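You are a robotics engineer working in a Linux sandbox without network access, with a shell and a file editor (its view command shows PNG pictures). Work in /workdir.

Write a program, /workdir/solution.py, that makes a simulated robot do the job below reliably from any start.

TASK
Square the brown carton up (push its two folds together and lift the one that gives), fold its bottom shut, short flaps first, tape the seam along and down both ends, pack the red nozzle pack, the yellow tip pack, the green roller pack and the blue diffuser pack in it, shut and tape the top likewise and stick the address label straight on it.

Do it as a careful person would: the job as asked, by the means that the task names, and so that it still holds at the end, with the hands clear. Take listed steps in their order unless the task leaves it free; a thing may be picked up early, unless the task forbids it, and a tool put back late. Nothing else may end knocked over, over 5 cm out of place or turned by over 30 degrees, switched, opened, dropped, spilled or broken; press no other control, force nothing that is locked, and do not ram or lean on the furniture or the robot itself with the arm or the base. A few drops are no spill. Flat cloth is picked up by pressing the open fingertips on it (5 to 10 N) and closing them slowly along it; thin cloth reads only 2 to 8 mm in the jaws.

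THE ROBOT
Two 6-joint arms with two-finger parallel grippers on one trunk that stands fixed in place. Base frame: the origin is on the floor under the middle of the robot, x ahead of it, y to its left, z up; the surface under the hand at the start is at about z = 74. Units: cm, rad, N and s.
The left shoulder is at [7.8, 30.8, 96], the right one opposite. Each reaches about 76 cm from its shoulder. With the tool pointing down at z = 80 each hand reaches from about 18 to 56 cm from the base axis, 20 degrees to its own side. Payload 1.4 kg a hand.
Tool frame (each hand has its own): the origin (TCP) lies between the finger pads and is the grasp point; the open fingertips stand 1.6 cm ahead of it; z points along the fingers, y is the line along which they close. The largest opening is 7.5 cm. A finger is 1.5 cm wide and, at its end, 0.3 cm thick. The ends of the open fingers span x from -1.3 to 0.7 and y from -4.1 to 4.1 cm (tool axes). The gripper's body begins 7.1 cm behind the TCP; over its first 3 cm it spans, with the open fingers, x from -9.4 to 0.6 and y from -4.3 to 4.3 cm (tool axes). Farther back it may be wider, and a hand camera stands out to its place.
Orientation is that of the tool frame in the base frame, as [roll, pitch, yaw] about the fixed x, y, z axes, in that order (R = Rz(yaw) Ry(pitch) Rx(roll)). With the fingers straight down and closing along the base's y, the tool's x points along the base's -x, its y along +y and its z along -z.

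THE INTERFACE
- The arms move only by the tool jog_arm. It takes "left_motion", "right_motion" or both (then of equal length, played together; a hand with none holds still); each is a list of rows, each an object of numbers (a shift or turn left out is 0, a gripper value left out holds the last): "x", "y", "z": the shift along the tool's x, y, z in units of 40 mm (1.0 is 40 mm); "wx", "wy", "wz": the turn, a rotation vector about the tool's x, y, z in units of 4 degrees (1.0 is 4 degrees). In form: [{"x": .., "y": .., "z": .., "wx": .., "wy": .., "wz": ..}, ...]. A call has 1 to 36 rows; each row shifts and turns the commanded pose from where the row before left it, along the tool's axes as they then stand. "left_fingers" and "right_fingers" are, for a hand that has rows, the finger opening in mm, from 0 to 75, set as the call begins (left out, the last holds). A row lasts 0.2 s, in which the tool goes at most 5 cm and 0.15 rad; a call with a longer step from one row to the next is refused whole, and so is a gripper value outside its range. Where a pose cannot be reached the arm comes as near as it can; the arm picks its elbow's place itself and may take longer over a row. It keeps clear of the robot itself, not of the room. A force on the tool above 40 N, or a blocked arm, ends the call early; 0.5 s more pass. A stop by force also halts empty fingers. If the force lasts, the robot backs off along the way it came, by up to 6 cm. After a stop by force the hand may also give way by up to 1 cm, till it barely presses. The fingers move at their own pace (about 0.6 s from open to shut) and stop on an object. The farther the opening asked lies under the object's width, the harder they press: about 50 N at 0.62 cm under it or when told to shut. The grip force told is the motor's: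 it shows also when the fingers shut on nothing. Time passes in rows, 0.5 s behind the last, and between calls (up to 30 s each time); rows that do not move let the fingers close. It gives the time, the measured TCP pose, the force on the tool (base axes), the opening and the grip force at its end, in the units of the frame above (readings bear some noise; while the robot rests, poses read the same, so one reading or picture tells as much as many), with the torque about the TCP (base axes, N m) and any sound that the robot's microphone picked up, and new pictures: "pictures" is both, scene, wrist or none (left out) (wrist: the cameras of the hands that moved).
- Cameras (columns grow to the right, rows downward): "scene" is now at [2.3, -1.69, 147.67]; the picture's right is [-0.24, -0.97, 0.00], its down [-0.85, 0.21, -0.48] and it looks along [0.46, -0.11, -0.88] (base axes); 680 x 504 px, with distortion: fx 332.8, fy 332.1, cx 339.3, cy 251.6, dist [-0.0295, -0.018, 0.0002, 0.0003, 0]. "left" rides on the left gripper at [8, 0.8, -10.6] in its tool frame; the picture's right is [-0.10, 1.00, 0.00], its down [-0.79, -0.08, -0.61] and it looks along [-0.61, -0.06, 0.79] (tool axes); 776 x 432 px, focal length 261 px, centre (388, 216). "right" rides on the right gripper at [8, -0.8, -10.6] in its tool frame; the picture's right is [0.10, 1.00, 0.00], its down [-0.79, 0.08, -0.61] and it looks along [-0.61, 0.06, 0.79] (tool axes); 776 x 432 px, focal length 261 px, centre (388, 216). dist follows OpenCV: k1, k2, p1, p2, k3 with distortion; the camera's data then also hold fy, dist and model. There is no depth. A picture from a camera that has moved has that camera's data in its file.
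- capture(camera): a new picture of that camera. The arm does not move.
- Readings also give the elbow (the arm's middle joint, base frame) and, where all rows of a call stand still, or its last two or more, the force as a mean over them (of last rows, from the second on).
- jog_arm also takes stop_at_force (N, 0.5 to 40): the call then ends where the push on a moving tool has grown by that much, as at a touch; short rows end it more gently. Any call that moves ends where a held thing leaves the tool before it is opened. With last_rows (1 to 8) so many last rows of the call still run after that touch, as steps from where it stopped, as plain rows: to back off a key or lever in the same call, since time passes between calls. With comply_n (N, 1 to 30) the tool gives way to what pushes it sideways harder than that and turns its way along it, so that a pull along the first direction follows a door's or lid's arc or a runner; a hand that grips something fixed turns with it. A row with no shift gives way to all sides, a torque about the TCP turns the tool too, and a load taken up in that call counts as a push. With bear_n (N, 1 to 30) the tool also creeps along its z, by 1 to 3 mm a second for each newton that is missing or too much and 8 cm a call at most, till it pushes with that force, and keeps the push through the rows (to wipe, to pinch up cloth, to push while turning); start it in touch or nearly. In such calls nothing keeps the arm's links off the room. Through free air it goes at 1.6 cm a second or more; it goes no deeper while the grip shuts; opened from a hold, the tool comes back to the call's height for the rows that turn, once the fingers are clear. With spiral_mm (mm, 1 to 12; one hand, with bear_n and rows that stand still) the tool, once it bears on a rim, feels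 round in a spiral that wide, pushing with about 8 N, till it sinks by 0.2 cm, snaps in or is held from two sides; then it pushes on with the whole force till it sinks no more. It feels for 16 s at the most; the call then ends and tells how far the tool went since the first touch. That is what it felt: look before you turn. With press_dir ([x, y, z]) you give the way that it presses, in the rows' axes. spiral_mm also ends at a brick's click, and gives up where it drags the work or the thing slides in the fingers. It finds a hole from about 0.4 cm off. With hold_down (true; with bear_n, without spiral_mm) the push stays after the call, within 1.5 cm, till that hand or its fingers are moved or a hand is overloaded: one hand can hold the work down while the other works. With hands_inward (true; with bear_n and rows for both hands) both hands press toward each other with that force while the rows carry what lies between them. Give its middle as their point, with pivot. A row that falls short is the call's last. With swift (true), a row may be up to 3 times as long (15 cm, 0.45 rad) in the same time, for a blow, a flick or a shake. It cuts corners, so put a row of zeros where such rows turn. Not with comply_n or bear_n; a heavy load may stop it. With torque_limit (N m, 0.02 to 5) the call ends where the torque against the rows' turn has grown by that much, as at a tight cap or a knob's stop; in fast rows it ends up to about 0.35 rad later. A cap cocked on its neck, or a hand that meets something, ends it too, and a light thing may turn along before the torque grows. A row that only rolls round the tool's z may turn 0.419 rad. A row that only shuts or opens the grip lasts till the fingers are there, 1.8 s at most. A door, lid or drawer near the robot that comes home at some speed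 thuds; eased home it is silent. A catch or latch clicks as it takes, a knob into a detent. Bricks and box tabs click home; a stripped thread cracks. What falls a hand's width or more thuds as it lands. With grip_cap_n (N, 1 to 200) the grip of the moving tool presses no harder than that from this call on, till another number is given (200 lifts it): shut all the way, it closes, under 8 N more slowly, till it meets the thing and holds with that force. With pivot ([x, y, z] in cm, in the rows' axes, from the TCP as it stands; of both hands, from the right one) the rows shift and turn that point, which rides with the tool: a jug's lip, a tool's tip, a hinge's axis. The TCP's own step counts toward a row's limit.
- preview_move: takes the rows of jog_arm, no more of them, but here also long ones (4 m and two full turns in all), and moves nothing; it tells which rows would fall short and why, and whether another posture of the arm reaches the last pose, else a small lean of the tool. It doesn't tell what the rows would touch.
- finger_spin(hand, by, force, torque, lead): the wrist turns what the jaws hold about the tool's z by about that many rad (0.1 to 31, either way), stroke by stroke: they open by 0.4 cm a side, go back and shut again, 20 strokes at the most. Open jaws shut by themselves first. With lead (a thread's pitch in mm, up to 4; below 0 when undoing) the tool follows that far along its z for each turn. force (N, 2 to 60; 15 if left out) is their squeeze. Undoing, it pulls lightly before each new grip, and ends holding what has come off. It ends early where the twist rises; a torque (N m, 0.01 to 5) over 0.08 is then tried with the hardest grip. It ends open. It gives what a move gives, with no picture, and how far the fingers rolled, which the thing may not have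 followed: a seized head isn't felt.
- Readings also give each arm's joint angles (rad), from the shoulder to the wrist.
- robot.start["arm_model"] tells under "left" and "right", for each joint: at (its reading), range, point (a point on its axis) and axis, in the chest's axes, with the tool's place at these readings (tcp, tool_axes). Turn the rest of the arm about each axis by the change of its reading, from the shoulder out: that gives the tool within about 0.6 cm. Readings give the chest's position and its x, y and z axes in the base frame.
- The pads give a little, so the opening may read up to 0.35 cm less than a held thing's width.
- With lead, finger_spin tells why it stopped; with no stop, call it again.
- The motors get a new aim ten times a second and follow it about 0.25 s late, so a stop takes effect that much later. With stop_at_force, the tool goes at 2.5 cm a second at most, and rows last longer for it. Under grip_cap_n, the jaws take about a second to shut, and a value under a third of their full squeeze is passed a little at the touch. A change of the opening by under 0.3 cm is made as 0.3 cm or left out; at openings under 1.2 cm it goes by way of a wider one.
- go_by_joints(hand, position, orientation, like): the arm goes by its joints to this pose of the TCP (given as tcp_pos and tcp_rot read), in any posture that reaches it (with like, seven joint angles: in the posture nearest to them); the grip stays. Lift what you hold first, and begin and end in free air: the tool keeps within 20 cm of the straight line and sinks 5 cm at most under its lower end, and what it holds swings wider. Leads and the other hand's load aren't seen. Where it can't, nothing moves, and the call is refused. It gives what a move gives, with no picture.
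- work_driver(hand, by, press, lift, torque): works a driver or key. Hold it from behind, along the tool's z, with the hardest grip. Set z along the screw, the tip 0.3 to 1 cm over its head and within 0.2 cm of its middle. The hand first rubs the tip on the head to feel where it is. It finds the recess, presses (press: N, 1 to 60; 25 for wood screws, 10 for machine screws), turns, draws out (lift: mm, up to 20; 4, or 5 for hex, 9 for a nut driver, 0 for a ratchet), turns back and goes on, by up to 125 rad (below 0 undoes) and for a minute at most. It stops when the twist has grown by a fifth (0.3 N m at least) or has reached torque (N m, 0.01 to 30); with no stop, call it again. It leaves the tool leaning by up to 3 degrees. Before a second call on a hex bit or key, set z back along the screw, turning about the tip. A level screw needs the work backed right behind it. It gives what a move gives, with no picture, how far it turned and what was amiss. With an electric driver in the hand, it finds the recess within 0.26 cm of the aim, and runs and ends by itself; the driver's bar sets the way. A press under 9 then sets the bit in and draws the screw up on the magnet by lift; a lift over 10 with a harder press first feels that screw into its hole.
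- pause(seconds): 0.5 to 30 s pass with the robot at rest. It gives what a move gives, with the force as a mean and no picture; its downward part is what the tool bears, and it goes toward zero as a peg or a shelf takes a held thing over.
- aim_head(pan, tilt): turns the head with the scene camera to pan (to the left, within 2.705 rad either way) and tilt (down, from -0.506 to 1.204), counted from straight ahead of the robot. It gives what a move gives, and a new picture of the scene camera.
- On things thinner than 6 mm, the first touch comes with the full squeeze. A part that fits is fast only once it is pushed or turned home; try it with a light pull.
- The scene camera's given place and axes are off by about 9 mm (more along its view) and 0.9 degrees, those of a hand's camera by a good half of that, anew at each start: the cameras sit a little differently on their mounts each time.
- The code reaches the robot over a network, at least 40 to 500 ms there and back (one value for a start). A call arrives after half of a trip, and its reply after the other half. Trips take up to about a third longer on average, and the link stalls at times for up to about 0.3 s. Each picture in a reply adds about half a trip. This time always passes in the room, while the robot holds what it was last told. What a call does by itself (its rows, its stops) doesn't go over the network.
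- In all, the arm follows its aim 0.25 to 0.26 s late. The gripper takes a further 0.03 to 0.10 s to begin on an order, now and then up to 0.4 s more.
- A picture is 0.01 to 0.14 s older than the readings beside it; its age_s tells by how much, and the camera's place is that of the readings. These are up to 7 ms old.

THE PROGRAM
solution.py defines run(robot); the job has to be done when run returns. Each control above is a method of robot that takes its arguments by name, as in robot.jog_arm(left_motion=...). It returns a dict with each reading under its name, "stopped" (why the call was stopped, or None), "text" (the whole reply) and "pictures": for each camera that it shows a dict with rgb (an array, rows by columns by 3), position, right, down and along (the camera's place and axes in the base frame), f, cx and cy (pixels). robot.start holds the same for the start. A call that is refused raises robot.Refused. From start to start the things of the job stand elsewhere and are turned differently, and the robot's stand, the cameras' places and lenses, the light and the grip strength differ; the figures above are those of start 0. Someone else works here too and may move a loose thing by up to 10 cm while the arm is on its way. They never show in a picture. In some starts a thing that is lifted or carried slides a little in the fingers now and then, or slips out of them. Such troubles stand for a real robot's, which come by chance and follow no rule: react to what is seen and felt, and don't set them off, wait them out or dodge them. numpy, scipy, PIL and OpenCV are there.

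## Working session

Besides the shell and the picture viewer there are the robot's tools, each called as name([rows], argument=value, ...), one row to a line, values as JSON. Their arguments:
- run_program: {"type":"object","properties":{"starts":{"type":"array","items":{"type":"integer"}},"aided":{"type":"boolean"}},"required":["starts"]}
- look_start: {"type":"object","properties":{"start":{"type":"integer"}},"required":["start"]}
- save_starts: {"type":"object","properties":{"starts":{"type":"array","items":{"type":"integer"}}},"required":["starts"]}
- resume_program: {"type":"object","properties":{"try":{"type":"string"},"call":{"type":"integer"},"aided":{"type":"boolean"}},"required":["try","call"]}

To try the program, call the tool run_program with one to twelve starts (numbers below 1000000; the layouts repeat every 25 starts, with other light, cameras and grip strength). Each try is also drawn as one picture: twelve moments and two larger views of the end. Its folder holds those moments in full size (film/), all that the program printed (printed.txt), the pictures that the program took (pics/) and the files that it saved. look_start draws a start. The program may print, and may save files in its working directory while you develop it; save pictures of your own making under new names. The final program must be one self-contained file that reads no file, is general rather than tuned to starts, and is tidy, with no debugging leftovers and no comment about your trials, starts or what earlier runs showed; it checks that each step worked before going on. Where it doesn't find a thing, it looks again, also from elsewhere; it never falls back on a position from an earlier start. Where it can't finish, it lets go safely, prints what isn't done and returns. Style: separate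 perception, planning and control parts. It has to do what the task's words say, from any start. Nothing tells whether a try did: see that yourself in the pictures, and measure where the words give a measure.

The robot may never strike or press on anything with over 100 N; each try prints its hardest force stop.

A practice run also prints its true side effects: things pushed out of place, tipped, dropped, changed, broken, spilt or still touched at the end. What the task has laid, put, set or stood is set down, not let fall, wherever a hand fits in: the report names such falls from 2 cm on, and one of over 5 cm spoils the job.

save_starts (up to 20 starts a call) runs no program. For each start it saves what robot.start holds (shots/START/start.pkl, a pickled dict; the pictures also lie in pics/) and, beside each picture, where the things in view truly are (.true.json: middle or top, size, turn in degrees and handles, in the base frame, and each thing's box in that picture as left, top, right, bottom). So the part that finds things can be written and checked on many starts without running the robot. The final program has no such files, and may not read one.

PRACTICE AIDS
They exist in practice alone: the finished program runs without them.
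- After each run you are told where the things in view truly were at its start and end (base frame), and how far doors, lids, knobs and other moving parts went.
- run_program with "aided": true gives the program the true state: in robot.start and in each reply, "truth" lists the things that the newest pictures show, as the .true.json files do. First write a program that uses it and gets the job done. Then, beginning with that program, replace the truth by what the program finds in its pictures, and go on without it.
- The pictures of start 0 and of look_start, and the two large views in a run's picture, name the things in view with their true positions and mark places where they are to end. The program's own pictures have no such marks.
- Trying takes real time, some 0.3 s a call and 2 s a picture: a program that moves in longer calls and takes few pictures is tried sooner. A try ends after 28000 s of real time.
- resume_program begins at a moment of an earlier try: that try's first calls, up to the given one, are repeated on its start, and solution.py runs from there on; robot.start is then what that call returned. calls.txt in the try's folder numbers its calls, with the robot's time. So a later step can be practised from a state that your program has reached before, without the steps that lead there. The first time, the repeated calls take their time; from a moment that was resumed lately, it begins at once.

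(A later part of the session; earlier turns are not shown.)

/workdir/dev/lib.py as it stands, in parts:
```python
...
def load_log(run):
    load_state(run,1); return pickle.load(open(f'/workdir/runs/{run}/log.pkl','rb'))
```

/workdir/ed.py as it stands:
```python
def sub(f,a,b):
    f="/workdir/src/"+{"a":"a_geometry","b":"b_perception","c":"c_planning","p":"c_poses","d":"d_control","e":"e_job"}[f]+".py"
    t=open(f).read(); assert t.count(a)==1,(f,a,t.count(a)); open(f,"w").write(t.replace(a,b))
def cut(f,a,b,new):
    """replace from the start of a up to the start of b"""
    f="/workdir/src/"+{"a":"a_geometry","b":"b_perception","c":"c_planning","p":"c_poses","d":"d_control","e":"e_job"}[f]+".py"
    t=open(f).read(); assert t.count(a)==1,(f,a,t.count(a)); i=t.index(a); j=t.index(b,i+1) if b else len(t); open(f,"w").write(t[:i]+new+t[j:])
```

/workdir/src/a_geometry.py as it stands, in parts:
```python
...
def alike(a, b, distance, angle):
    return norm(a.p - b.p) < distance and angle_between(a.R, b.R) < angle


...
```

resume_program(try="116_start104", call=105, aided=true)

```text
start 104: the program ran to its end; ended at 309 s after 13 calls; force stops 2, the hardest at 40 N; side effects: none; picture: runs/118_start104/film.png
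truly, at the start (base frame, cm): brown carton middle [41.4, -6.8, 74.2], turned -93.0 degrees; red nozzle pack middle [61.3, -0.6, 75.5], turned 33.0 degrees; brown carton inside top [36.9, -6.6, 81.8], turned -93.0 degrees; yellow tip pack middle [41.9, 13.9, 75.4], turned -52.0 degrees; green roller pack middle [30.9, 11.7, 75.6], turned 7.0 degrees; blue diffuser pack middle [47.0, 24.9, 75.5], turned -159.0 degrees; address label middle [59.0, 13.0, 81.5], turned -90.0 degrees; brown carton front bottom flap middle [32.5, -6.4, 74.2], turned to 0.0 degrees (shut 90.0, open 0.0); brown carton left bottom flap middle [33.1, -2.9, 74.8], turned to 0.0 degrees (shut 90.0, open 0.0); brown carton back bottom flap middle [31.8, -21.4, 75.1], turned to 0.0 degrees (shut 90.0, open 0.0); brown carton left wall middle [41.6, -3.3, 74.8], turned to 2.0 degrees (shut 90.0, open 0.0); brown carton back wall middle [40.7, -21.8, 75.1], turned to 178.0 degrees (shut 90.0, open 0.0); brown carton left top flap middle [50.0, -3.7, 74.8], turned to 0.0 degrees (shut 90.0, open 0.0); brown carton front top flap middle [50.3, -7.2, 74.2], turned to 0.0 degrees (shut 90.0, open 0.0); brown carton back top flap middle [49.6, -22.2, 75.1], turned to 0.0 degrees (shut 90.0, open 0.0); label feeder middle [61.6, 13.0, 77.7], turned -90.0 degrees
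truly, at the end (base frame, cm): brown carton middle [41.4, 2.9, 74.2], turned -78.0 degrees; red nozzle pack middle [34.2, 31.9, 75.5], turned -42.0 degrees; brown carton inside top [37.0, 2.0, 81.8], turned -78.0 degrees; yellow tip pack middle [51.1, 37.4, 75.4], turned -91.0 degrees; green roller pack middle [41.1, 37.3, 75.6], turned 43.0 degrees; blue diffuser pack middle [47.0, 24.9, 75.5], turned -159.0 degrees; address label middle [59.0, 13.0, 81.5], turned -90.0 degrees; brown carton left wall middle [39.3, 12.9, 81.8], turned to 83.0 degrees (shut 90.0, open 0.0); brown carton left bottom flap middle [31.0, 11.2, 81.8], turned to 0.0 degrees (shut 90.0, open 0.0); brown carton left top flap middle [47.6, 14.7, 81.8], turned to 0.0 degrees (shut 90.0, open 0.0); brown carton right wall middle [43.8, -9.0, 81.8], turned to 83.0 degrees (shut 90.0, open 0.0); brown carton front bottom flap middle [32.7, 1.1, 74.2], turned to 0.3 degrees (shut 90.0, open 0.0); brown carton front top flap middle [50.1, 4.7, 74.2], turned to 0.1 degrees (shut 90.0, open 0.0); brown carton right bottom flap middle [35.5, -10.7, 81.8], turned to -0.1 degrees (shut 90.0, open 0.0); brown carton right top flap middle [52.2, -7.2, 81.8], turned to -0.1 degrees (shut 90.0, open 0.0); brown carton back wall middle [41.8, 1.1, 89.4], turned to 97.0 degrees (shut 90.0, open 0.0)
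truly, parts that move: brown carton front bottom flap turns from 90 (shut) to 0 (open) degrees: 0 at the start, 0 to 0.4 on the way, 0.3 at the end; brown carton left bottom flap turns from 90 (shut) to 0 (open) degrees: 0 at the start, 0 to 0 on the way, 0 at the end; brown carton back bottom flap turns from 90 (shut) to 0 (open) degrees: 0 at the start, 0 to 0 on the way, 0 at the end; brown carton left wall turns from 90 (shut) to 0 (open) degrees: 2 at the start, 2 to 128.7 on the way, 83 at the end; brown carton back wall turns from 90 (shut) to 0 (open) degrees: 178 at the start, 51.3 to 178 on the way, 97 at the end; brown carton left top flap turns from 90 (shut) to 0 (open) degrees: 0 at the start, 0 to 0 on the way, 0 at the end; brown carton front top flap turns from 90 (shut) to 0 (open) degrees: 0 at the start, 0 to 0.1 on the way, 0.1 at the end; brown carton back top flap turns from 90 (shut) to 0 (open) degrees: 0 at the start, 0 to 0 on the way, 0 at the end
DONE | 309 s, 118 calls, 4 pics | []
```

```bash
cd /workdir && cut -c1-200 runs/118_start104/trace.txt | grep -v find_pack
```

```text
=== STEP 0 experiment at call 105
#106 252 picture<scene<find<see_things PIC | C=[42.7 -1.8 74.2],-80,t0 | red=[34.2 31.9 75.5],-42,t0 | yellow=[51.1 37.4 75.4],-91,t0 | green=[41.1 37.3 75.6],43,t0 | blue=[47. 24.9 75.5],-159,t0 | la
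    find_gun  [ 44.  -53.4   9.8] misfit 0.02 seen 0.96
    find_label  [59.1 13.   0. ] misfit 0.04 seen 1.00
#107 252 picture<scene<find<see_things PIC
--- attempt square_up at call 107
#108 263 move<travel<approach<open_out cpu7 L[39.9 11.4 78.3] F[-1 0 2] g0.0 R[48.1 -30.5 78.2] F[-3 1 1] g0.0 | th=6 | lB=0 | rT=-0 | lT=0 | fB=0 | bT=0
#109 264 move<settle<approach<open_out R[48.3 -30.6 78.2] F[0 0 0] g0.6
#110 264 picture<scene<find<see_carton PIC
    find_carton  [43.1 -1.9 11.2] misfit 0.01 seen 0.98
#111 268 move<open_out<square_up<experiment L[39.9 11.4 75.3] F[-5 2 10] g0.0 R[48.3 -30.5 75.8] F[-6 1 7] g0.6
#112 270 move<open_out<square_up<experiment L[39.7 10.7 75.5] F[-4 7 9] g0.0 R[47.7 -27.4 75.9] F[2 -3 1] g0.6 | C=[42.5 -0.8 74.2],-80,t0
#113 274 move<open_out<square_up<experiment L[39.6 10.8 75.4] F[0 7 6] g0.0 R[47.4 -26.6 79. ] F[3 -8 0] g0.6 | th=18
#114 277 move<open_out<square_up<experiment L[39.6 10.7 75.4] F[-1 9 8] g0.0 R[45.8 -23.3 83.8] F[1 -4 0] g0.6 | th=44
#115 284 move<bend_over<open_out<square_up L[38.3 15.5 74.9] F[-1 -1 -5] g0.0 R[43. -2.9 85.8] F[-2 -3 3] g0.6 | C=[41.8 2.2 74.4],-78,t1 | th=129
#116 305 pause<bend_over<open_out<square_up
#117 309 move<bend_over<open_out<square_up R[46.3 -20.3 92.1] F[-7 1 -2] g0.6 | C=[41.4 2.9 74.2],-78,t0 | th=83 | fT=0
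#118 309 picture<scene<find<see_carton PIC
    find_carton  [41.7  2.7 11.6 85.4] misfit 0.01 seen 0.97
DONE
```

```bash
cd /workdir && grep -n "TROUBLE" runs/116_start116/trace.txt; n=$(grep -n "TROUBLE the carton has moved" runs/116_start116/trace.txt | head -1 | cut -d: -f1); sed -n "$((n-16)),$((n+66))p" runs/116_start116/trace.txt | grep -v "find_gun\|find_label\|find_pack\|see_things" | cut -c1-200
```

```text
177:TROUBLE the carton has moved @ approach < tuck_short_flaps
202:TROUBLE the carton has moved @ approach < tuck_short_flaps
226:TROUBLE the carton has moved @ approach < tuck_short_flaps
#121 332 picture<scene<roll_box<stand_bottom_up PIC
    top_face  open
=== STEP 3 folding its bottom shut at call 121
--- attempt fold_short_flaps at call 121
#122 340 move<travel<approach<true_up L[37.4 15.8 95.9] F[-3 1 -2] g0.0 R[56.9 -14.2 96.8] F[-1 -1 -1] g0.0
#123 341 move<settle<approach<true_up L[37.5 16.1 95.9] F[-1 0 0] g7.5 R[56.8 -14.2 95.8] F[2 1 0] g7.5
#124 342 move<settle<approach<true_up R[56.7 -14.2 96. ] F[-3 0 -2] g7.5
#125 342 picture<scene<find<see_carton PIC
    find_carton  [47.9  0.6 -0.8  0.9 -2.6  0.   0.3] misfit 0.03 seen 0.97
#126 348 move<true_up<fold_short_flaps<fold L[41.4 9.2 96.5] F[1 1 0] g7.5 R[51.8 -8.1 96.3] F[2 -1 1] g7.5 | C=[39.8 -1.5 86.6],-100,t90 | lB=7 | th=114
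#127 351 move<true_up<fold_short_flaps<fold L[36.7 15.3 96. ] F[2 0 0] g7.5 R[56.3 -14.6 96.6] F[-8 -1 -3] g7.5 | C=[39.3 -0.6 86.6],-94,t90 | lB=2 | th=98
#128 351 picture<scene<find<see_carton PIC
    find_carton  [47.5 -0.6  2.3 -2.3  5.5 -2.9 -4.5] misfit 0.05 seen 0.97
#129 359 move<travel<approach<tuck_short_flaps L[46.4 15.9 99.9] F[-1 0 -1] g0.0 R[47.7 -17.1 99.8] F[-1 0 -1] g0.0
#130 359 picture<scene<find<see_carton PIC
    find_carton  [47.3 -1.2 -3.9 -2.9 90.3  0.1  6.7] misfit 0.03 seen 0.96
TROUBLE the carton has moved @ approach < tuck_short_flaps
#131 362 move<free_hands<fold L[46.5 15.8 99.9] F[4 -2 2] g0.0 R[47.7 -17.1 100. ] F[-2 0 0] g0.0
#132 369 move<travel<park<free_hands L[20.4 50.2 98.2] F[2 0 0] g0.0 R[20.2 -50.1 98.2] F[1 -2 1] g0.0
#135 369 picture<scene<find<see_carton PIC
    find_carton  [47.5 -0.9 -0.9 -4.6 90.4 -0.1  6.4] misfit 0.05 seen 0.97
#136 376 move<travel<approach<true_up L[37.5 14.6 95.9] F[-2 0 -2] g0.0 R[56.3 -15.4 96.6] F[6 2 1] g0.0
#137 377 move<settle<approach<true_up L[37.2 14.4 96.1] F[2 0 1] g7.5 R[56.5 -15.6 96.4] F[2 0 0] g7.5
#138 377 picture<scene<find<see_carton PIC
    find_carton  [47.3 -1.1 -3.3 -6.8 90.   0.4  9.4] misfit 0.04 seen 0.97
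#139 383 move<true_up<fold_short_flaps<fold L[41.4 8.8 96.7] F[1 0 0] g7.5 R[51.2 -8.3 96.1] F[0 -1 1] g7.5 | C=[39.6 -2.1 86.6],-103,t90 | th=118
#140 386 move<true_up<fold_short_flaps<fold L[36.5 15.2 96. ] F[1 -1 0] g7.5 R[56.1 -14.6 96.4] F[-7 -1 -2] g7.5 | C=[39.2 -0.6 86.6],-95,t90 | th=99
#141 386 picture<scene<find<see_carton PIC
    find_carton  [47.4 -0.7  2.7 -2.7  5.7 -4.  -4.1] misfit 0.05 seen 0.96
#142 395 move<travel<approach<tuck_short_flaps L[42.6 18.8 102.8] F[-4 0 -3] g0.0 R[47.3 -15.2 111. ] F[0 0 0] g0.0 | fT=1
#143 398 move<travel<approach<tuck_short_flaps L[46.2 16. 100.1] F[-1 1 -1] g0.0 R[48. -17.3 100. ] F[5 1 2] g0.0
#144 398 picture<scene<find<see_carton PIC
    find_carton  [47.1 -1.3 -4.4 -2.  91.8  0.1  6.2] misfit 0.03 seen 0.96
TROUBLE the carton has moved @ approach < tuck_short_flaps
#145 400 move<free_hands<fold L[46.3 16.1 100.2] F[1 0 0] g0.0 R[48.1 -17.3 100.1] F[-5 -2 -2] g0.0
#146 408 move<travel<park<free_hands L[20.3 50.3 98.2] F[0 0 0] g0.0 R[20.1 -50.1 98.1] F[1 -1 2] g0.0
#149 408 picture<scene<find<see_carton PIC
    find_carton  [47.3 -1.1 -2.1 -4.8 89.9  0.4  7.4] misfit 0.06 seen 0.97
#150 415 move<travel<approach<true_up L[37.5 14.9 95.9] F[-1 0 -1] g0.0 R[56.1 -16. 96.2] F[-1 0 0] g0.0
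#151 416 move<settle<approach<true_up L[37.2 14.5 95.9] F[0 0 0] g7.4 R[55.9 -16. 96.3] F[-1 0 0] g7.4
#152 416 picture<scene<find<see_carton PIC
    find_carton  [47.2 -1.2 -3.4 -6.2 91.3  0.4  5.5] misfit 0.04 seen 0.96
#153 422 move<true_up<fold_short_flaps<fold L[41.4 8.8 96.7] F[0 0 0] g7.5 R[51.1 -8. 95.9] F[-2 -1 0] g7.5 | C=[39.7 -1.9 86.6],-104,t90 | th=120
#154 424 move<true_up<fold_short_flaps<fold L[36.7 15.3 96.1] F[2 -2 2] g7.4 R[56.3 -14.6 96.5] F[-5 -2 -2] g7.4 | C=[39.4 -0.4 86.6],-96,t90 | th=99
#155 424 picture<scene<find<see_carton PIC
    find_carton  [47.7 -0.6  1.8 -2.7  6.  -3.2  0.1] misfit 0.05 seen 0.96
#156 433 move<travel<approach<tuck_short_flaps L[46.6 16.1 100. ] F[0 0 0] g0.0 R[47.8 -17.2 99.7] F[-4 -2 -2] g0.0
#157 433 picture<scene<find<see_carton PIC
    find_carton  [47.4 -1.2 -5.3 -2.  91.5  0.2  6.7] misfit 0.03 seen 0.96
TROUBLE the carton has moved @ approach < tuck_short_flaps
#158 435 move<free_hands<fold L[46.7 16.1 100.2] F[0 1 -1] g0.0 R[47.8 -17.1 99.8] F[-1 0 -1] g0.0
#159 443 move<travel<park<free_hands L[20.4 50. 98.3] F[3 2 2] g0.0 R[20.4 -50.2 98.2] F[0 0 1] g0.0
#162 443 picture<scene<find<see_carton PIC
    find_carton  [47.6 -1.  -2.4 -5.2 89.   0.8  4.2] misfit 0.06 seen 0.97
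#163 449 move<travel<approach<true_up L[37.9 14.8 96.1] F[-1 1 1] g0.0 R[56.1 -15.8 96. ] F[0 -1 -1] g0.0
#164 451 move<settle<approach<true_up L[37.6 14.8 95.8] F[0 0 0] g7.5 R[56.4 -15.9 96.4] F[1 0 0] g7.5
#165 451 picture<scene<find<see_carton PIC
    find_carton  [47.5 -1.1 -3.7 -5.3 89.9  0.4  8.2] misfit 0.05 seen 0.97
#166 456 move<true_up<fold_short_flaps<fold L[41.5 8.9 96.8] F[0 1 0] g7.5 R[51. -8. 96.1] F[0 -1 0] g7.5 | C=[39.7 -1.7 86.6],-104,t90 | th=120
```

View /workdir/runs/116_start116/film.png

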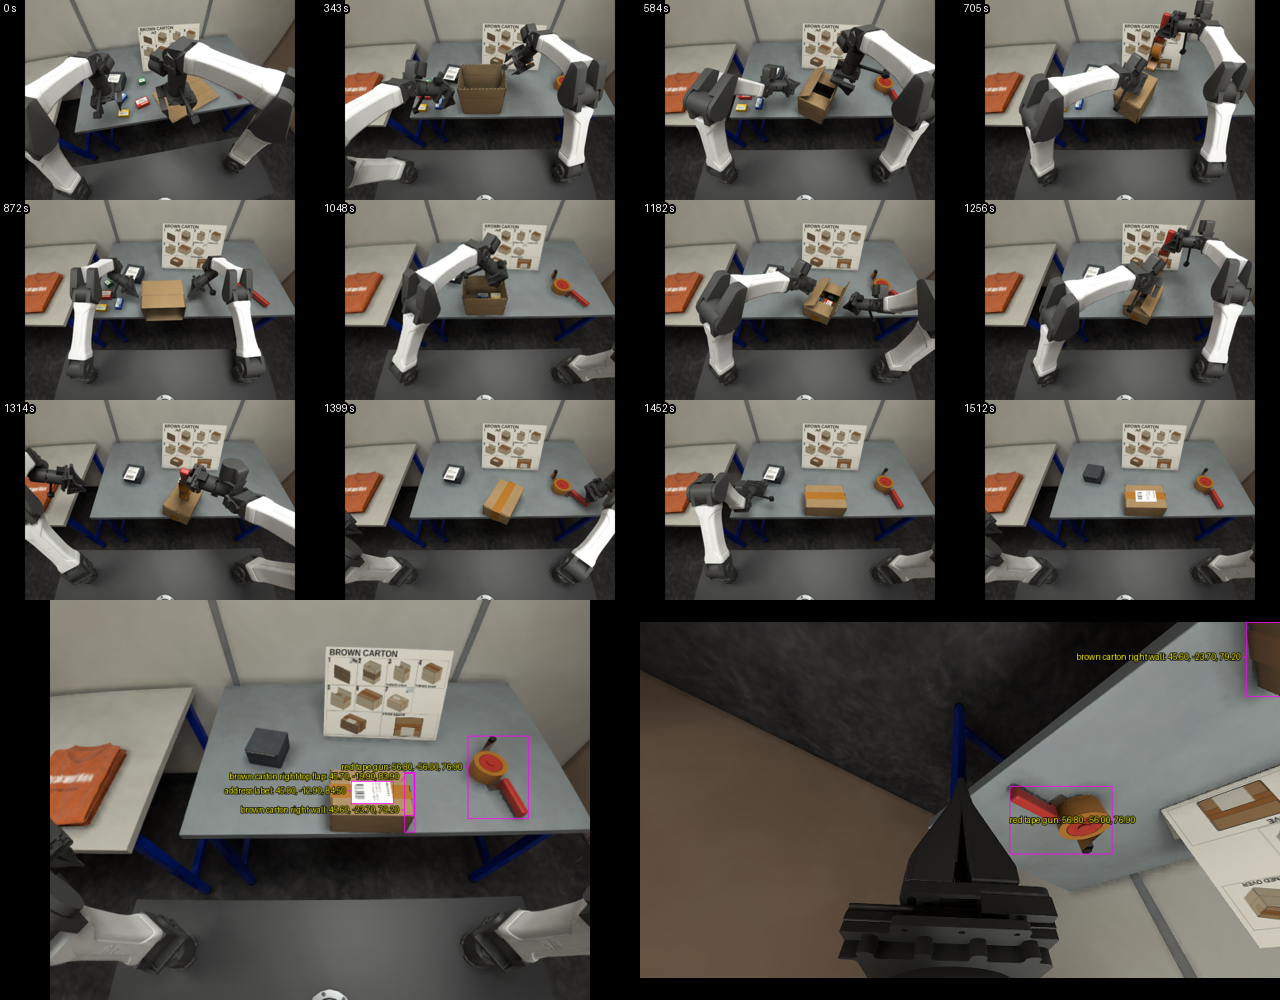

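```bash
cd /workdir/dev && cat > th.py <<'E'
import sys,glob,pickle,re
from lib import *
for d in sorted(glob.glob('/workdir/runs/'+sys.argv[1]+'_*')):
    run=d.split('/')[-1]
    L=load_log(run); out=[]; last=None; th=None
    for n,name,chain,x,aim in L:
        for t in x.get('truth') or []:
            if 'left wall' in t['name']: th=t['now']
        key=[k for k in ('bend_over','carry_tube','true_up','tuck_short','fold_flap','take_gun') if k in chain and 'approach' not in chain]
        if key and key[0]!=last:
            out.append([key[0][:6],before]); last=key[0]
        if key: out[-1][2:]=[max(out[-1][2] if len(out[-1])>2 else 0,th),th]
        before=th
        if last=='take_gun': break
    print(run[4:],' '.join('%s %.0f/%.0f/%.0f'%tuple(o) for o in out))
E
python3 th.py 116; grep -n "CUP_FORCE" ../src/*.py; grep -n "def cup_pose" -B3 -A14 ../src/c_poses.py
```

```text
start100 bend_o 34/135/92 carry_ 92/92/90 true_u 90/120/99 tuck_s 99/91/91 fold_f 88/89/87 take_g 87/87/87
start101 bend_o 32/135/92 carry_ 92/92/89 true_u 89/119/99 tuck_s 99/93/92 fold_f 89/89/88 take_g 88/88/88
start103 bend_o 33/135/92 carry_ 92/92/90 true_u 90/122/99 tuck_s 99/93/92 fold_f 90/90/87 take_g 87/87/87
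start104 bend_o 20/135/92 carry_ 92/92/81
start105 bend_o 34/135/92 carry_ 92/92/88 true_u 88/121/99 tuck_s 99/93/92 fold_f 91/90/87 take_g 87/87/87
start106 bend_o 33/135/92 carry_ 92/92/89 true_u 89/121/98 tuck_s 98/92/92 fold_f 88/89/88 take_g 87/87/87
start107 bend_o 35/135/92 carry_ 92/92/92 true_u 92/118/99 tuck_s 99/92/92 fold_f 91/90/88 take_g 88/88/88
start108 bend_o 32/135/92 carry_ 92/92/89 true_u 89/121/98 tuck_s 98/93/92 fold_f 89/89/88 take_g 88/88/88
start110 bend_o 32/135/92 carry_ 92/92/83 true_u 83/122/99 tuck_s 99/92/90 fold_f 88/89/89 take_g 89/89/89
start111 bend_o 35/135/92 carry_ 92/92/88 true_u 88/118/99 tuck_s 99/92/91 fold_f 87/89/88 take_g 88/88/88
start116 bend_o 34/135/92 carry_ 92/92/88 true_u 88/120/98 tuck_s 98/95/91 fold_f 90/91/89 take_g 87/87/87
start9 bend_o 35/135/92 carry_ 92/92/91 true_u 91/119/99 tuck_s 99/93/92 fold_f 89/89/88 take_g 87/87/87
../src/c_poses.py:165:CUPPED, CUP_STAND_OFF, CUP_FORCE = 10.2, 7.2, 3.0
../src/e_job.py:379:        self.arms.move(together([hands(frames[0], 1.0)] + [hands(frame, 0.0, CUP_FORCE) for frame in frames]), step=1.0, wait=3)
167-CUP_AXES = {"left": pointing(48, azimuth_of(DIAGONAL)), "right": pointing(6, azimuth_of(DIAGONAL), 26)}
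168-
169-
170:def cup_pose(side, box, gap=0.0, force=0.0):
171-    """The open jaws round the flaps at one of the two corners of the standing tube that tend to be sharp."""
172-    inward = box.R @ DIAGONAL * -INWARD[side]
173-    point = box.p - inward * (CUPPED + gap) + UP * (BOTTOM_UP + 3.0)
174-    return bearing(side, placing(point, box.R @ CUP_AXES[side]), (point, inward * force))
175-
176-
177-# --- Squeezing the box between two fingertips; a frame then stands for the point between them ---
178-
179-Hold = namedtuple("Hold", "pitch lean half", defaults=[HALF_LENGTH])
180-LEVEL_HOLDS = tuple(Hold(pitch, lean) for pitch in range(-30, 100, 10) for lean in (24, 30, 40, 50, 60))
181-ROLLING_HOLDS = tuple(Hold(pitch, lean) for pitch in range(50, 95, 5) for lean in (35, 45, 55))
182-LIGHT_SQUEEZE, FIRM_SQUEEZE, STAND_OFF = 5.5, 8.0, 2.8
183-
184-# How far from its top flaps' edges the box is held to be rolled.
```

```bash
cd /workdir && PYTHONPATH=/workdir python3 - <<'E'
from ed import sub,cut
sub('e','''alike(before, self.bench.carton, 1.5, 6.0)''','''alike(before, self.bench.carton, 1.5, 10.0)''')
E
./mkdev.py - - && cd dev && timeout 200 python3 drysim.py 12 2>&1 | tail -3; cd ..; ./mkdev.py - -
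```

```text
12 OK 1067s 373 calls 76 pics cpu 35 Lr(64,32,0) Lb(64,18,-180) drag(44,-11,-3) carry[29. -7. 90.][ 0.6  -0.74 -0.31] shift(42,-10,58) tow(65,-58,-9)(54,-57,26)(20,0,0) travel:l -0.01 shift(44,-4,-3) roll roll shift(43,-8,39) shift(43,-10,-28) travel:l -0.01 tow(54,-57,26)(65,-58,-9)(20,0,0) shift(43,-15,-4)
```

run_program(starts=[212,215,218,221,222,223,204,220,224,214,217,219], aided=true)

```text
start 212: the program ran to its end; ended at 1270 s after 508 calls; force stops 0; side effects: none; picture: runs/119_start212/film.png
truly, at the start (base frame, cm): brown carton middle [51.0, -14.9, 74.2], turned -57.0 degrees; red nozzle pack middle [40.6, 9.5, 75.5], turned -18.0 degrees; brown carton inside top [47.2, -17.3, 81.8], turned -57.0 degrees; yellow tip pack middle [44.2, 27.4, 75.4], turned 108.0 degrees; green roller pack middle [53.9, 24.8, 75.6], turned 6.0 degrees; blue diffuser pack middle [53.6, 9.7, 75.5], turned 81.0 degrees; address label middle [74.3, 3.9, 81.5], turned -77.0 degrees; brown carton left bottom flap middle [42.0, -16.5, 74.8], turned to 0.0 degrees (shut 90.0, open 0.0); brown carton front bottom flap middle [43.5, -19.7, 74.2], turned to 0.0 degrees (shut 90.0, open 0.0); brown carton left wall middle [49.1, -12.0, 74.8], turned to 2.0 degrees (shut 90.0, open 0.0); brown carton left top flap middle [56.3, -7.4, 74.8], turned to 0.0 degrees (shut 90.0, open 0.0); brown carton front top flap middle [58.5, -10.1, 74.2], turned to 0.0 degrees (shut 90.0, open 0.0); brown carton back bottom flap middle [51.6, -32.3, 75.1], turned to 0.0 degrees (shut 90.0, open 0.0); brown carton back wall middle [59.1, -27.6, 75.1], turned to 178.0 degrees (shut 90.0, open 0.0); brown carton back top flap middle [66.6, -22.8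, 75.1], turned to 0.0 degrees (shut 90.0, open 0.0)
truly, at the end (base frame, cm): brown carton middle [50.8, -15.6, 79.2], turned -94.0 degrees; red nozzle pack middle [40.6, -14.1, 76.1], turned -96.0 degrees; yellow tip pack middle [46.8, -23.0, 76.1], turned 86.0 degrees; green roller pack middle [39.7, -21.9, 76.3], turned -3.0 degrees; blue diffuser pack middle [47.5, -15.5, 76.0], turned 86.0 degrees; address label middle [43.1, -16.0, 84.5], turned 177.0 degrees; brown carton right wall middle [42.4, -26.5, 79.2], turned to 88.3 degrees (shut 90.0, open 0.0); brown carton right top flap middle [42.6, -22.6, 83.9], turned to 90.0 degrees (shut 90.0, open 0.0); brown carton back top flap middle [39.3, -15.2, 84.3], turned to 90.1 degrees (shut 90.0, open 0.0); brown carton right bottom flap middle [42.6, -22.6, 74.5], turned to 89.7 degrees (shut 90.0, open 0.0); brown carton back wall middle [35.5, -15.0, 79.2], turned to 91.7 degrees (shut 90.0, open 0.0)
truly, parts that move: brown carton left bottom flap turns from 90 (shut) to 0 (open) degrees: 0 at the start, 0 to 161.6 on the way, 89.7 at the end; brown carton front bottom flap turns from 90 (shut) to 0 (open) degrees: 0 at the start, -2.6 to 90.6 on the way, 90 at the end; brown carton left wall turns from 90 (shut) to 0 (open) degrees: 2 at the start, 2 to 135 on the way, 88.3 at the end; brown carton left top flap turns from 90 (shut) to 0 (open) degrees: 0 at the start, 0 to 160.1 on the way, 97.2 at the end; brown carton front top flap turns from 90 (shut) to 0 (open) degrees: 0 at the start, -12.8 to 90.4 on the way, 90.3 at the end; brown carton back bottom flap turns from 90 (shut) to 0 (open) degrees: 0 at the start, -22.8 to 90.7 on the way, 90 at the end; brown carton back wall turns from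 90 (shut) to 0 (open) degrees: 178 at the start, 45 to 178 on the way, 91.7 at the end; brown carton back top flap turns from 90 (shut) to 0 (open) degrees: 0 at the start, -19.9 to 90.3 on the way, 90.1 at the end
DONE | 1269 s, 508 calls, 103 pics | []

start 215: the program ran to its end; ended at 1341 s after 605 calls; force stops 0; side effects: none; picture: runs/119_start215/film.png
truly, at the start (base frame, cm): brown carton middle [38.2, -24.9, 74.2], turned -48.0 degrees; red nozzle pack middle [36.2, -4.4, 75.5], turned 55.0 degrees; brown carton inside top [34.9, -27.9, 81.8], turned -48.0 degrees; yellow tip pack middle [30.6, 17.5, 75.4], turned 135.0 degrees; green roller pack middle [40.3, 6.1, 75.6], turned -7.0 degrees; blue diffuser pack middle [43.9, 15.0, 75.5], turned -179.0 degrees; address label middle [60.3, -5.0, 81.5], turned -54.0 degrees; brown carton left wall middle [35.9, -22.3, 74.8], turned to 2.0 degrees (shut 90.0, open 0.0); brown carton left bottom flap middle [29.5, -27.9, 74.8], turned to 0.0 degrees (shut 90.0, open 0.0); brown carton left top flap middle [42.2, -16.6, 74.8], turned to 0.0 degrees (shut 90.0, open 0.0); brown carton front bottom flap middle [31.6, -30.8, 74.2], turned to 0.0 degrees (shut 90.0, open 0.0); brown carton front top flap middle [44.8, -19.0, 74.2], turned to 0.0 degrees (shut 90.0, open 0.0); brown carton back wall middle [48.2, -36.1, 75.1], turned to 178.0 degrees (shut 90.0, open 0.0); brown carton back bottom flap middle [41.5, -42.0, 75.1], turned to 0.0 degrees (shut 90.0, open 0.0); brown carton back top flap middle [54.8, -30.2, 75.1], turned to 0.0 degrees (shut 90.0, open 0.0); label feeder middle [62.4, -3.4, 77.7], turned -54.0 degrees
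truly, at the end (base frame, cm): brown carton middle [40.7, -20.0, 79.2], turned -61.0 degrees; red nozzle pack middle [31.6, -24.5, 76.1], turned 121.0 degrees; yellow tip pack middle [41.0, -28.1, 76.1], turned 120.0 degrees; green roller pack middle [34.3, -30.6, 76.3], turned -60.0 degrees; blue diffuser pack middle [37.6, -21.6, 76.0], turned 121.0 degrees; address label middle [34.1, -24.1, 84.5], turned -155.0 degrees; brown carton back top flap middle [30.8, -25.9, 84.3], turned to 90.2 degrees (shut 90.0, open 0.0); brown carton back wall middle [27.5, -27.8, 79.2], turned to 91.7 degrees (shut 90.0, open 0.0); brown carton right top flap middle [37.6, -30.4, 83.9], turned to 90.0 degrees (shut 90.0, open 0.0); brown carton right wall middle [39.5, -33.6, 79.2], turned to 88.3 degrees (shut 90.0, open 0.0); brown carton right bottom flap middle [37.6, -30.4, 74.5], turned to 89.7 degrees (shut 90.0, open 0.0); brown carton front top flap middle [37.4, -21.8, 84.3], turned to 90.3 degrees (shut 90.0, open 0.0); brown carton left top flap middle [30.6, -17.3, 83.5], turned to 96.1 degrees (shut 90.0, open 0.0); brown carton left wall middle [28.7, -14.1, 79.2], turned to 88.3 degrees (shut 90.0, open 0.0); red tape gun middle [54.5, -59.5, 76.9], turned 23.0 degrees
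truly, parts that move: brown carton left wall turns from 90 (shut) to 0 (open) degrees: 2 at the start, 2 to 135 on the way, 88.3 at the end; brown carton left bottom flap turns from 90 (shut) to 0 (open) degrees: 0 at the start, 0 to 160.5 on the way, 89.7 at the end; brown carton left top flap turns from 90 (shut) to 0 (open) degrees: 0 at the start, -0.3 to 158.3 on the way, 96.1 at the end; brown carton front bottom flap turns from 90 (shut) to 0 (open) degrees: 0 at the start, 0 to 90.5 on the way, 90 at the end; brown carton front top flap turns from 90 (shut) to 0 (open) degrees: 0 at the start, -17.5 to 90.4 on the way, 90.3 at the end; brown carton back wall turns from 90 (shut) to 0 (open) degrees: 178 at the start, 45 to 178 on the way, 91.7 at the end; brown carton back bottom flap turns from 90 (shut) to 0 (open) degrees: 0 at the start, -22.4 to 90.8 on the way, 90 at the end; brown carton back top flap turns from 90 (shut) to 0 (open) degrees: 0 at the start, -23.5 to 90.4 on the way, 90.2 at the end
DONE | 1340 s, 605 calls, 121 pics | ['a move was stopped: stopped in row 4 (right hand): the held thing left the tool; the commanded pose is now the measured one @ send < <genexpr>']

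start 218: the program ran to its end; ended at 1162 s after 485 calls; force stops 0; side effects: none; picture: runs/119_start218/film.png
truly, at the start (base frame, cm): brown carton middle [46.3, -6.3, 74.2], turned -85.0 degrees; red nozzle pack middle [40.7, 12.2, 75.5], turned 122.0 degrees; brown carton inside top [41.9, -6.7, 81.8], turned -85.0 degrees; yellow tip pack middle [50.1, 12.5, 75.4], turned -120.0 degrees; green roller pack middle [60.4, 5.2, 75.6], turned 100.0 degrees; blue diffuser pack middle [50.0, 23.7, 75.5], turned 115.0 degrees; address label middle [71.9, 14.8, 81.5], turned -66.0 degrees; brown carton front bottom flap middle [37.5, -7.1, 74.2], turned to 0.0 degrees (shut 90.0, open 0.0); brown carton back bottom flap middle [38.7, -22.0, 75.1], turned to 0.0 degrees (shut 90.0, open 0.0); brown carton left bottom flap middle [37.5, -3.5, 74.8], turned to 0.0 degrees (shut 90.0, open 0.0); brown carton left wall middle [46.0, -2.8, 74.8], turned to 2.0 degrees (shut 90.0, open 0.0); brown carton back wall middle [47.6, -21.2, 75.1], turned to 178.0 degrees (shut 90.0, open 0.0); brown carton left top flap middle [54.5, -2.1, 74.8], turned to 0.0 degrees (shut 90.0, open 0.0); brown carton front top flap middle [55.2, -5.5, 74.2], turned to 0.0 degrees (shut 90.0, open 0.0); brown carton back top flap middle [56.4, -20.5, 75.1], turned to 0.0 degrees (shut 90.0, open 0.0); label feeder middle [74.3, 15.8, 77.7], turned -66.0 degrees
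truly, at the end (base frame, cm): brown carton middle [50.5, -12.2, 79.2], turned -94.0 degrees; red nozzle pack middle [40.3, -11.4, 76.0], turned -93.0 degrees; yellow tip pack middle [46.5, -19.6, 76.1], turned -93.0 degrees; green roller pack middle [39.5, -18.4, 76.3], turned 87.0 degrees; blue diffuser pack middle [47.0, -12.0, 76.0], turned 88.0 degrees; address label middle [43.3, -12.5, 84.5], turned 177.0 degrees; brown carton right wall middle [42.1, -23.1, 79.2], turned to 88.3 degrees (shut 90.0, open 0.0); brown carton right top flap middle [42.3, -19.3, 83.9], turned to 90.0 degrees (shut 90.0, open 0.0); red tape gun middle [56.9, -49.0, 76.9], turned 34.0 degrees; brown carton right bottom flap middle [42.3, -19.3, 74.5], turned to 89.7 degrees (shut 90.0, open 0.0); brown carton back top flap middle [39.0, -11.9, 84.3], turned to 90.1 degrees (shut 90.0, open 0.0)
truly, parts that move: brown carton front bottom flap turns from 90 (shut) to 0 (open) degrees: 0 at the start, -1.4 to 90.5 on the way, 90 at the end; brown carton back bottom flap turns from 90 (shut) to 0 (open) degrees: 0 at the start, -15.9 to 90.8 on the way, 90 at the end; brown carton left bottom flap turns from 90 (shut) to 0 (open) degrees: 0 at the start, 0 to 161.7 on the way, 89.7 at the end; brown carton left wall turns from 90 (shut) to 0 (open) degrees: 2 at the start, 2 to 135 on the way, 88.3 at the end; brown carton back wall turns from 90 (shut) to 0 (open) degrees: 178 at the start, 45 to 178 on the way, 91.7 at the end; brown carton left top flap turns from 90 (shut) to 0 (open) degrees: 0 at the start, 0 to 160.2 on the way, 97.2 at the end; brown carton front top flap turns from 90 (shut) to 0 (open) degrees: 0 at the start, -12.7 to 90.4 on the way, 90.3 at the end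; brown carton back top flap turns from 90 (shut) to 0 (open) degrees: 0 at the start, -20.8 to 90.4 on the way, 90.1 at the end
DONE | 1161 s, 485 calls, 97 pics | []

start 221: the program ran to its end; ended at 1419 s after 643 calls; force stops 0; side effects: none; picture: runs/119_start221/film.png
truly, at the start (base frame, cm): brown carton middle [46.5, -22.5, 74.2], turned -90.0 degrees; red nozzle pack middle [39.3, -2.3, 75.5], turned 34.0 degrees; brown carton inside top [42.0, -22.5, 81.8], turned -90.0 degrees; yellow tip pack middle [62.8, -7.9, 75.4], turned -168.0 degrees; green roller pack middle [42.2, 18.9, 75.6], turned -144.0 degrees; blue diffuser pack middle [52.8, 14.6, 75.5], turned 102.0 degrees; address label middle [64.0, 3.0, 81.5], turned -90.0 degrees; brown carton front bottom flap middle [37.6, -22.5, 74.2], turned to 0.0 degrees (shut 90.0, open 0.0); brown carton left bottom flap middle [38.0, -19.0, 74.8], turned to 0.0 degrees (shut 90.0, open 0.0); brown carton back bottom flap middle [37.6, -37.5, 75.1], turned to 0.0 degrees (shut 90.0, open 0.0); brown carton left wall middle [46.5, -19.0, 74.8], turned to 2.0 degrees (shut 90.0, open 0.0); brown carton back wall middle [46.5, -37.5, 75.1], turned to 178.0 degrees (shut 90.0, open 0.0); brown carton left top flap middle [55.0, -19.0, 74.8], turned to 0.0 degrees (shut 90.0, open 0.0); brown carton front top flap middle [55.4, -22.5, 74.2], turned to 0.0 degrees (shut 90.0, open 0.0); brown carton back top flap middle [55.4, -37.5, 75.1], turned to 0.0 degrees (shut 90.0, open 0.0)
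truly, at the end (base frame, cm): brown carton middle [51.0, -21.2, 79.2], turned -95.0 degrees; red nozzle pack middle [40.9, -20.3, 76.2], turned 87.0 degrees; yellow tip pack middle [46.7, -28.4, 76.1], turned 85.0 degrees; green roller pack middle [39.9, -27.3, 76.3], turned -6.0 degrees; blue diffuser pack middle [47.6, -21.0, 76.0], turned -94.0 degrees; address label middle [43.4, -21.5, 84.5], turned 175.0 degrees; brown carton right wall middle [42.4, -31.9, 79.2], turned to 88.3 degrees (shut 90.0, open 0.0); brown carton right top flap middle [42.6, -28.1, 83.9], turned to 90.0 degrees (shut 90.0, open 0.0); brown carton back top flap middle [39.5, -20.6, 84.3], turned to 90.2 degrees (shut 90.0, open 0.0); brown carton back wall middle [35.7, -20.3, 79.2], turned to 91.7 degrees (shut 90.0, open 0.0); brown carton right bottom flap middle [42.6, -28.1, 74.5], turned to 89.7 degrees (shut 90.0, open 0.0); red tape gun middle [48.4, -63.3, 76.9], turned 9.0 degrees; brown carton front top flap middle [47.2, -20.8, 84.3], turned to 90.3 degrees (shut 90.0, open 0.0)
truly, parts that move: brown carton front bottom flap turns from 90 (shut) to 0 (open) degrees: 0 at the start, 0 to 90.5 on the way, 90 at the end; brown carton left bottom flap turns from 90 (shut) to 0 (open) degrees: 0 at the start, 0 to 161.6 on the way, 89.7 at the end; brown carton back bottom flap turns from 90 (shut) to 0 (open) degrees: 0 at the start, -16.7 to 90.7 on the way, 90 at the end; brown carton left wall turns from 90 (shut) to 0 (open) degrees: 2 at the start, 2 to 135 on the way, 88.3 at the end; brown carton back wall turns from 90 (shut) to 0 (open) degrees: 178 at the start, 45 to 178 on the way, 91.7 at the end; brown carton left top flap turns from 90 (shut) to 0 (open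) degrees: 0 at the start, 0 to 158.7 on the way, 96.4 at the end; brown carton front top flap turns from 90 (shut) to 0 (open) degrees: 0 at the start, -14.5 to 90.4 on the way, 90.3 at the end; brown carton back top flap turns from 90 (shut) to 0 (open) degrees: 0 at the start, -21.3 to 90.3 on the way, 90.2 at the end
DONE | 1419 s, 643 calls, 129 pics | ['the blue pack has moved @ see_pack_below < take_pack', 'the carton has moved @ approach < squeeze_along', 'the tape does not stick to the far end @ tape_first_end < tape']

start 222: the program ran to its end; ended at 763 s after 321 calls; force stops 0; side effects: none; picture: runs/119_start222/film.png
truly, at the start (base frame, cm): brown carton middle [32.7, -8.4, 74.2], turned -78.0 degrees; red nozzle pack middle [31.2, 11.9, 75.5], turned -6.0 degrees; brown carton inside top [28.4, -9.3, 81.8], turned -78.0 degrees; yellow tip pack middle [42.5, 13.9, 75.4], turned -87.0 degrees; green roller pack middle [48.6, 24.5, 75.6], turned 141.0 degrees; blue diffuser pack middle [34.9, 35.5, 75.5], turned 158.0 degrees; address label middle [65.7, 14.6, 81.5], turned -113.0 degrees; brown carton left wall middle [32.0, -4.9, 74.8], turned to 2.0 degrees (shut 90.0, open 0.0); brown carton left bottom flap middle [23.7, -6.7, 74.8], turned to 0.0 degrees (shut 90.0, open 0.0); brown carton front bottom flap middle [24.1, -10.2, 74.2], turned to 0.0 degrees (shut 90.0, open 0.0); brown carton left top flap middle [40.3, -3.1, 74.8], turned to 0.0 degrees (shut 90.0, open 0.0); brown carton front top flap middle [41.4, -6.5, 74.2], turned to 0.0 degrees (shut 90.0, open 0.0); brown carton back wall middle [35.9, -23.0, 75.1], turned to 178.0 degrees (shut 90.0, open 0.0); brown carton back bottom flap middle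 [27.2, -24.9, 75.1], turned to 0.0 degrees (shut 90.0, open 0.0); brown carton back top flap middle [44.6, -21.2, 75.1], turned to 0.0 degrees (shut 90.0, open 0.0); label feeder middle [68.1, 13.6, 77.7], turned -113.0 degrees
truly, at the end (base frame, cm): brown carton middle [49.6, -2.7, 79.2], turned -90.0 degrees; red nozzle pack middle [54.1, 12.4, 75.5], turned -89.0 degrees; yellow tip pack middle [56.1, 37.1, 75.4], turned 0.0 degrees; green roller pack middle [36.2, 24.3, 75.6], turned 0.0 degrees; blue diffuser pack middle [34.9, 35.5, 75.5], turned 158.0 degrees; address label middle [65.7, 14.6, 81.5], turned -113.0 degrees; red tape gun middle [47.2, -45.1, 76.9], turned 34.0 degrees; brown carton right top flap middle [42.0, -14.3, 87.7], turned to -0.0 degrees (shut 90.0, open 0.0)
truly, parts that move: brown carton left wall turns from 90 (shut) to 0 (open) degrees: 2 at the start, 2 to 135 on the way, 87.4 at the end; brown carton left bottom flap turns from 90 (shut) to 0 (open) degrees: 0 at the start, 0 to 161.8 on the way, 95.6 at the end; brown carton front bottom flap turns from 90 (shut) to 0 (open) degrees: 0 at the start, -1.5 to 90.5 on the way, 90.4 at the end; brown carton left top flap turns from 90 (shut) to 0 (open) degrees: 0 at the start, 0 to 8.3 on the way, 1 at the end; brown carton front top flap turns from 90 (shut) to 0 (open) degrees: 0 at the start, -1.2 to 1.2 on the way, 0 at the end; brown carton back wall turns from 90 (shut) to 0 (open) degrees: 178 at the start, 45 to 178 on the way, 92.6 at the end; brown carton back bottom flap turns from 90 (shut) to 0 (open) degrees: 0 at the start, -19.4 to 90.7 on the way, 90.3 at the end; brown carton back top flap turns from 90 (shut) to 0 (open) degrees: 0 at the start, -1.3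 to 5.6 on the way, 0.7 at the end
FAILED packing the red pack: the red pack cannot be taken | 763 s, 321 calls, 88 pics | ['a move was stopped: stopped in row 12 (left hand): the held thing left the tool; the commanded pose is now the measured one @ send < <genexpr>', 'the red pack cannot be taken @ pack < attempt', 'the red pack cannot be taken @ pack < attempt', 'the red pack cannot be taken @ pack < attempt']

start 223: the program ran to its end; ended at 1330 s after 499 calls; force stops 0; side effects: none; picture: runs/119_start223/film.png
truly, at the start (base frame, cm): brown carton middle [46.5, -27.5, 74.2], turned -90.0 degrees; red nozzle pack middle [34.6, 5.9, 75.5], turned -123.0 degrees; brown carton inside top [42.0, -27.5, 81.8], turned -90.0 degrees; yellow tip pack middle [49.8, 11.3, 75.4], turned 69.0 degrees; green roller pack middle [42.7, -11.3, 75.6], turned 49.0 degrees; blue diffuser pack middle [62.5, -16.9, 75.5], turned -83.0 degrees; address label middle [64.0, -2.0, 81.5], turned -90.0 degrees; brown carton back bottom flap middle [37.6, -42.5, 75.1], turned to 0.0 degrees (shut 90.0, open 0.0); brown carton front bottom flap middle [37.6, -27.5, 74.2], turned to 0.0 degrees (shut 90.0, open 0.0); brown carton left bottom flap middle [38.0, -24.0, 74.8], turned to 0.0 degrees (shut 90.0, open 0.0); brown carton back wall middle [46.5, -42.5, 75.1], turned to 178.0 degrees (shut 90.0, open 0.0); brown carton left wall middle [46.5, -24.0, 74.8], turned to 2.0 degrees (shut 90.0, open 0.0); brown carton back top flap middle [55.4, -42.5, 75.1], turned to 0.0 degrees (shut 90.0, open 0.0); brown carton front top flap middle [55.4, -27.5, 74.2], turned to 0.0 degrees (shut 90.0, open 0.0); brown carton left top flap middle [55.0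, -24.0, 74.8], turned to 0.0 degrees (shut 90.0, open 0.0); red tape gun middle [48.9, -68.6, 76.9], turned 10.0 degrees
truly, at the end (base frame, cm): brown carton middle [49.3, -24.4, 79.2], turned -91.0 degrees; red nozzle pack middle [38.6, -23.9, 76.0], turned -90.0 degrees; yellow tip pack middle [45.6, -31.5, 76.1], turned -88.0 degrees; green roller pack middle [38.7, -31.2, 76.3], turned -90.0 degrees; blue diffuser pack middle [45.6, -23.8, 76.0], turned 96.0 degrees; address label middle [40.9, -25.0, 84.6], turned 178.0 degrees; brown carton right top flap middle [41.5, -31.7, 83.9], turned to 90.0 degrees (shut 90.0, open 0.0); brown carton right wall middle [41.5, -35.5, 79.2], turned to 89.6 degrees (shut 90.0, open 0.0); brown carton back top flap middle [37.8, -24.3, 84.3], turned to 90.3 degrees (shut 90.0, open 0.0); brown carton back wall middle [34.0, -24.2, 79.2], turned to 90.4 degrees (shut 90.0, open 0.0); brown carton right bottom flap middle [41.5, -31.7, 74.5], turned to 89.7 degrees (shut 90.0, open 0.0); brown carton front top flap middle [45.5, -24.3, 84.3], turned to 90.3 degrees (shut 90.0, open 0.0); red tape gun middle [48.5, -68.5, 76.9], turned 9.0 degrees; brown carton left top flap middle [41.8, -16.9, 83.5], turned to 95.7 degrees (shut 90.0, open 0.0)
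truly, parts that move: brown carton back bottom flap turns from 90 (shut) to 0 (open) degrees: 0 at the start, -15.8 to 90.9 on the way, 90 at the end; brown carton front bottom flap turns from 90 (shut) to 0 (open) degrees: 0 at the start, -1.8 to 90.9 on the way, 90 at the end; brown carton left bottom flap turns from 90 (shut) to 0 (open) degrees: 0 at the start, 0 to 161.2 on the way, 89.7 at the end; brown carton back wall turns from 90 (shut) to 0 (open) degrees: 178 at the start, 45 to 178 on the way, 90.4 at the end; brown carton left wall turns from 90 (shut) to 0 (open) degrees: 2 at the start, 2 to 135 on the way, 89.6 at the end; brown carton back top flap turns from 90 (shut) to 0 (open) degrees: 0 at the start, -22.3 to 90.4 on the way, 90.3 at the end; brown carton front top flap turns from 90 (shut) to 0 (open) degrees: 0 at the start, -14.3 to 90.4 on the way, 90.3 at the end; brown carton left top flap turns from 90 (shut) to 0 (open) degrees: 0 at the start, -1.4 to 157.8 on the way, 95.7 at the end
DONE | 1329 s, 499 calls, 96 pics | []

start 204: the program ran to its end; ended at 1197 s after 517 calls; force stops 0; side effects: none; picture: runs/119_start204/film.png
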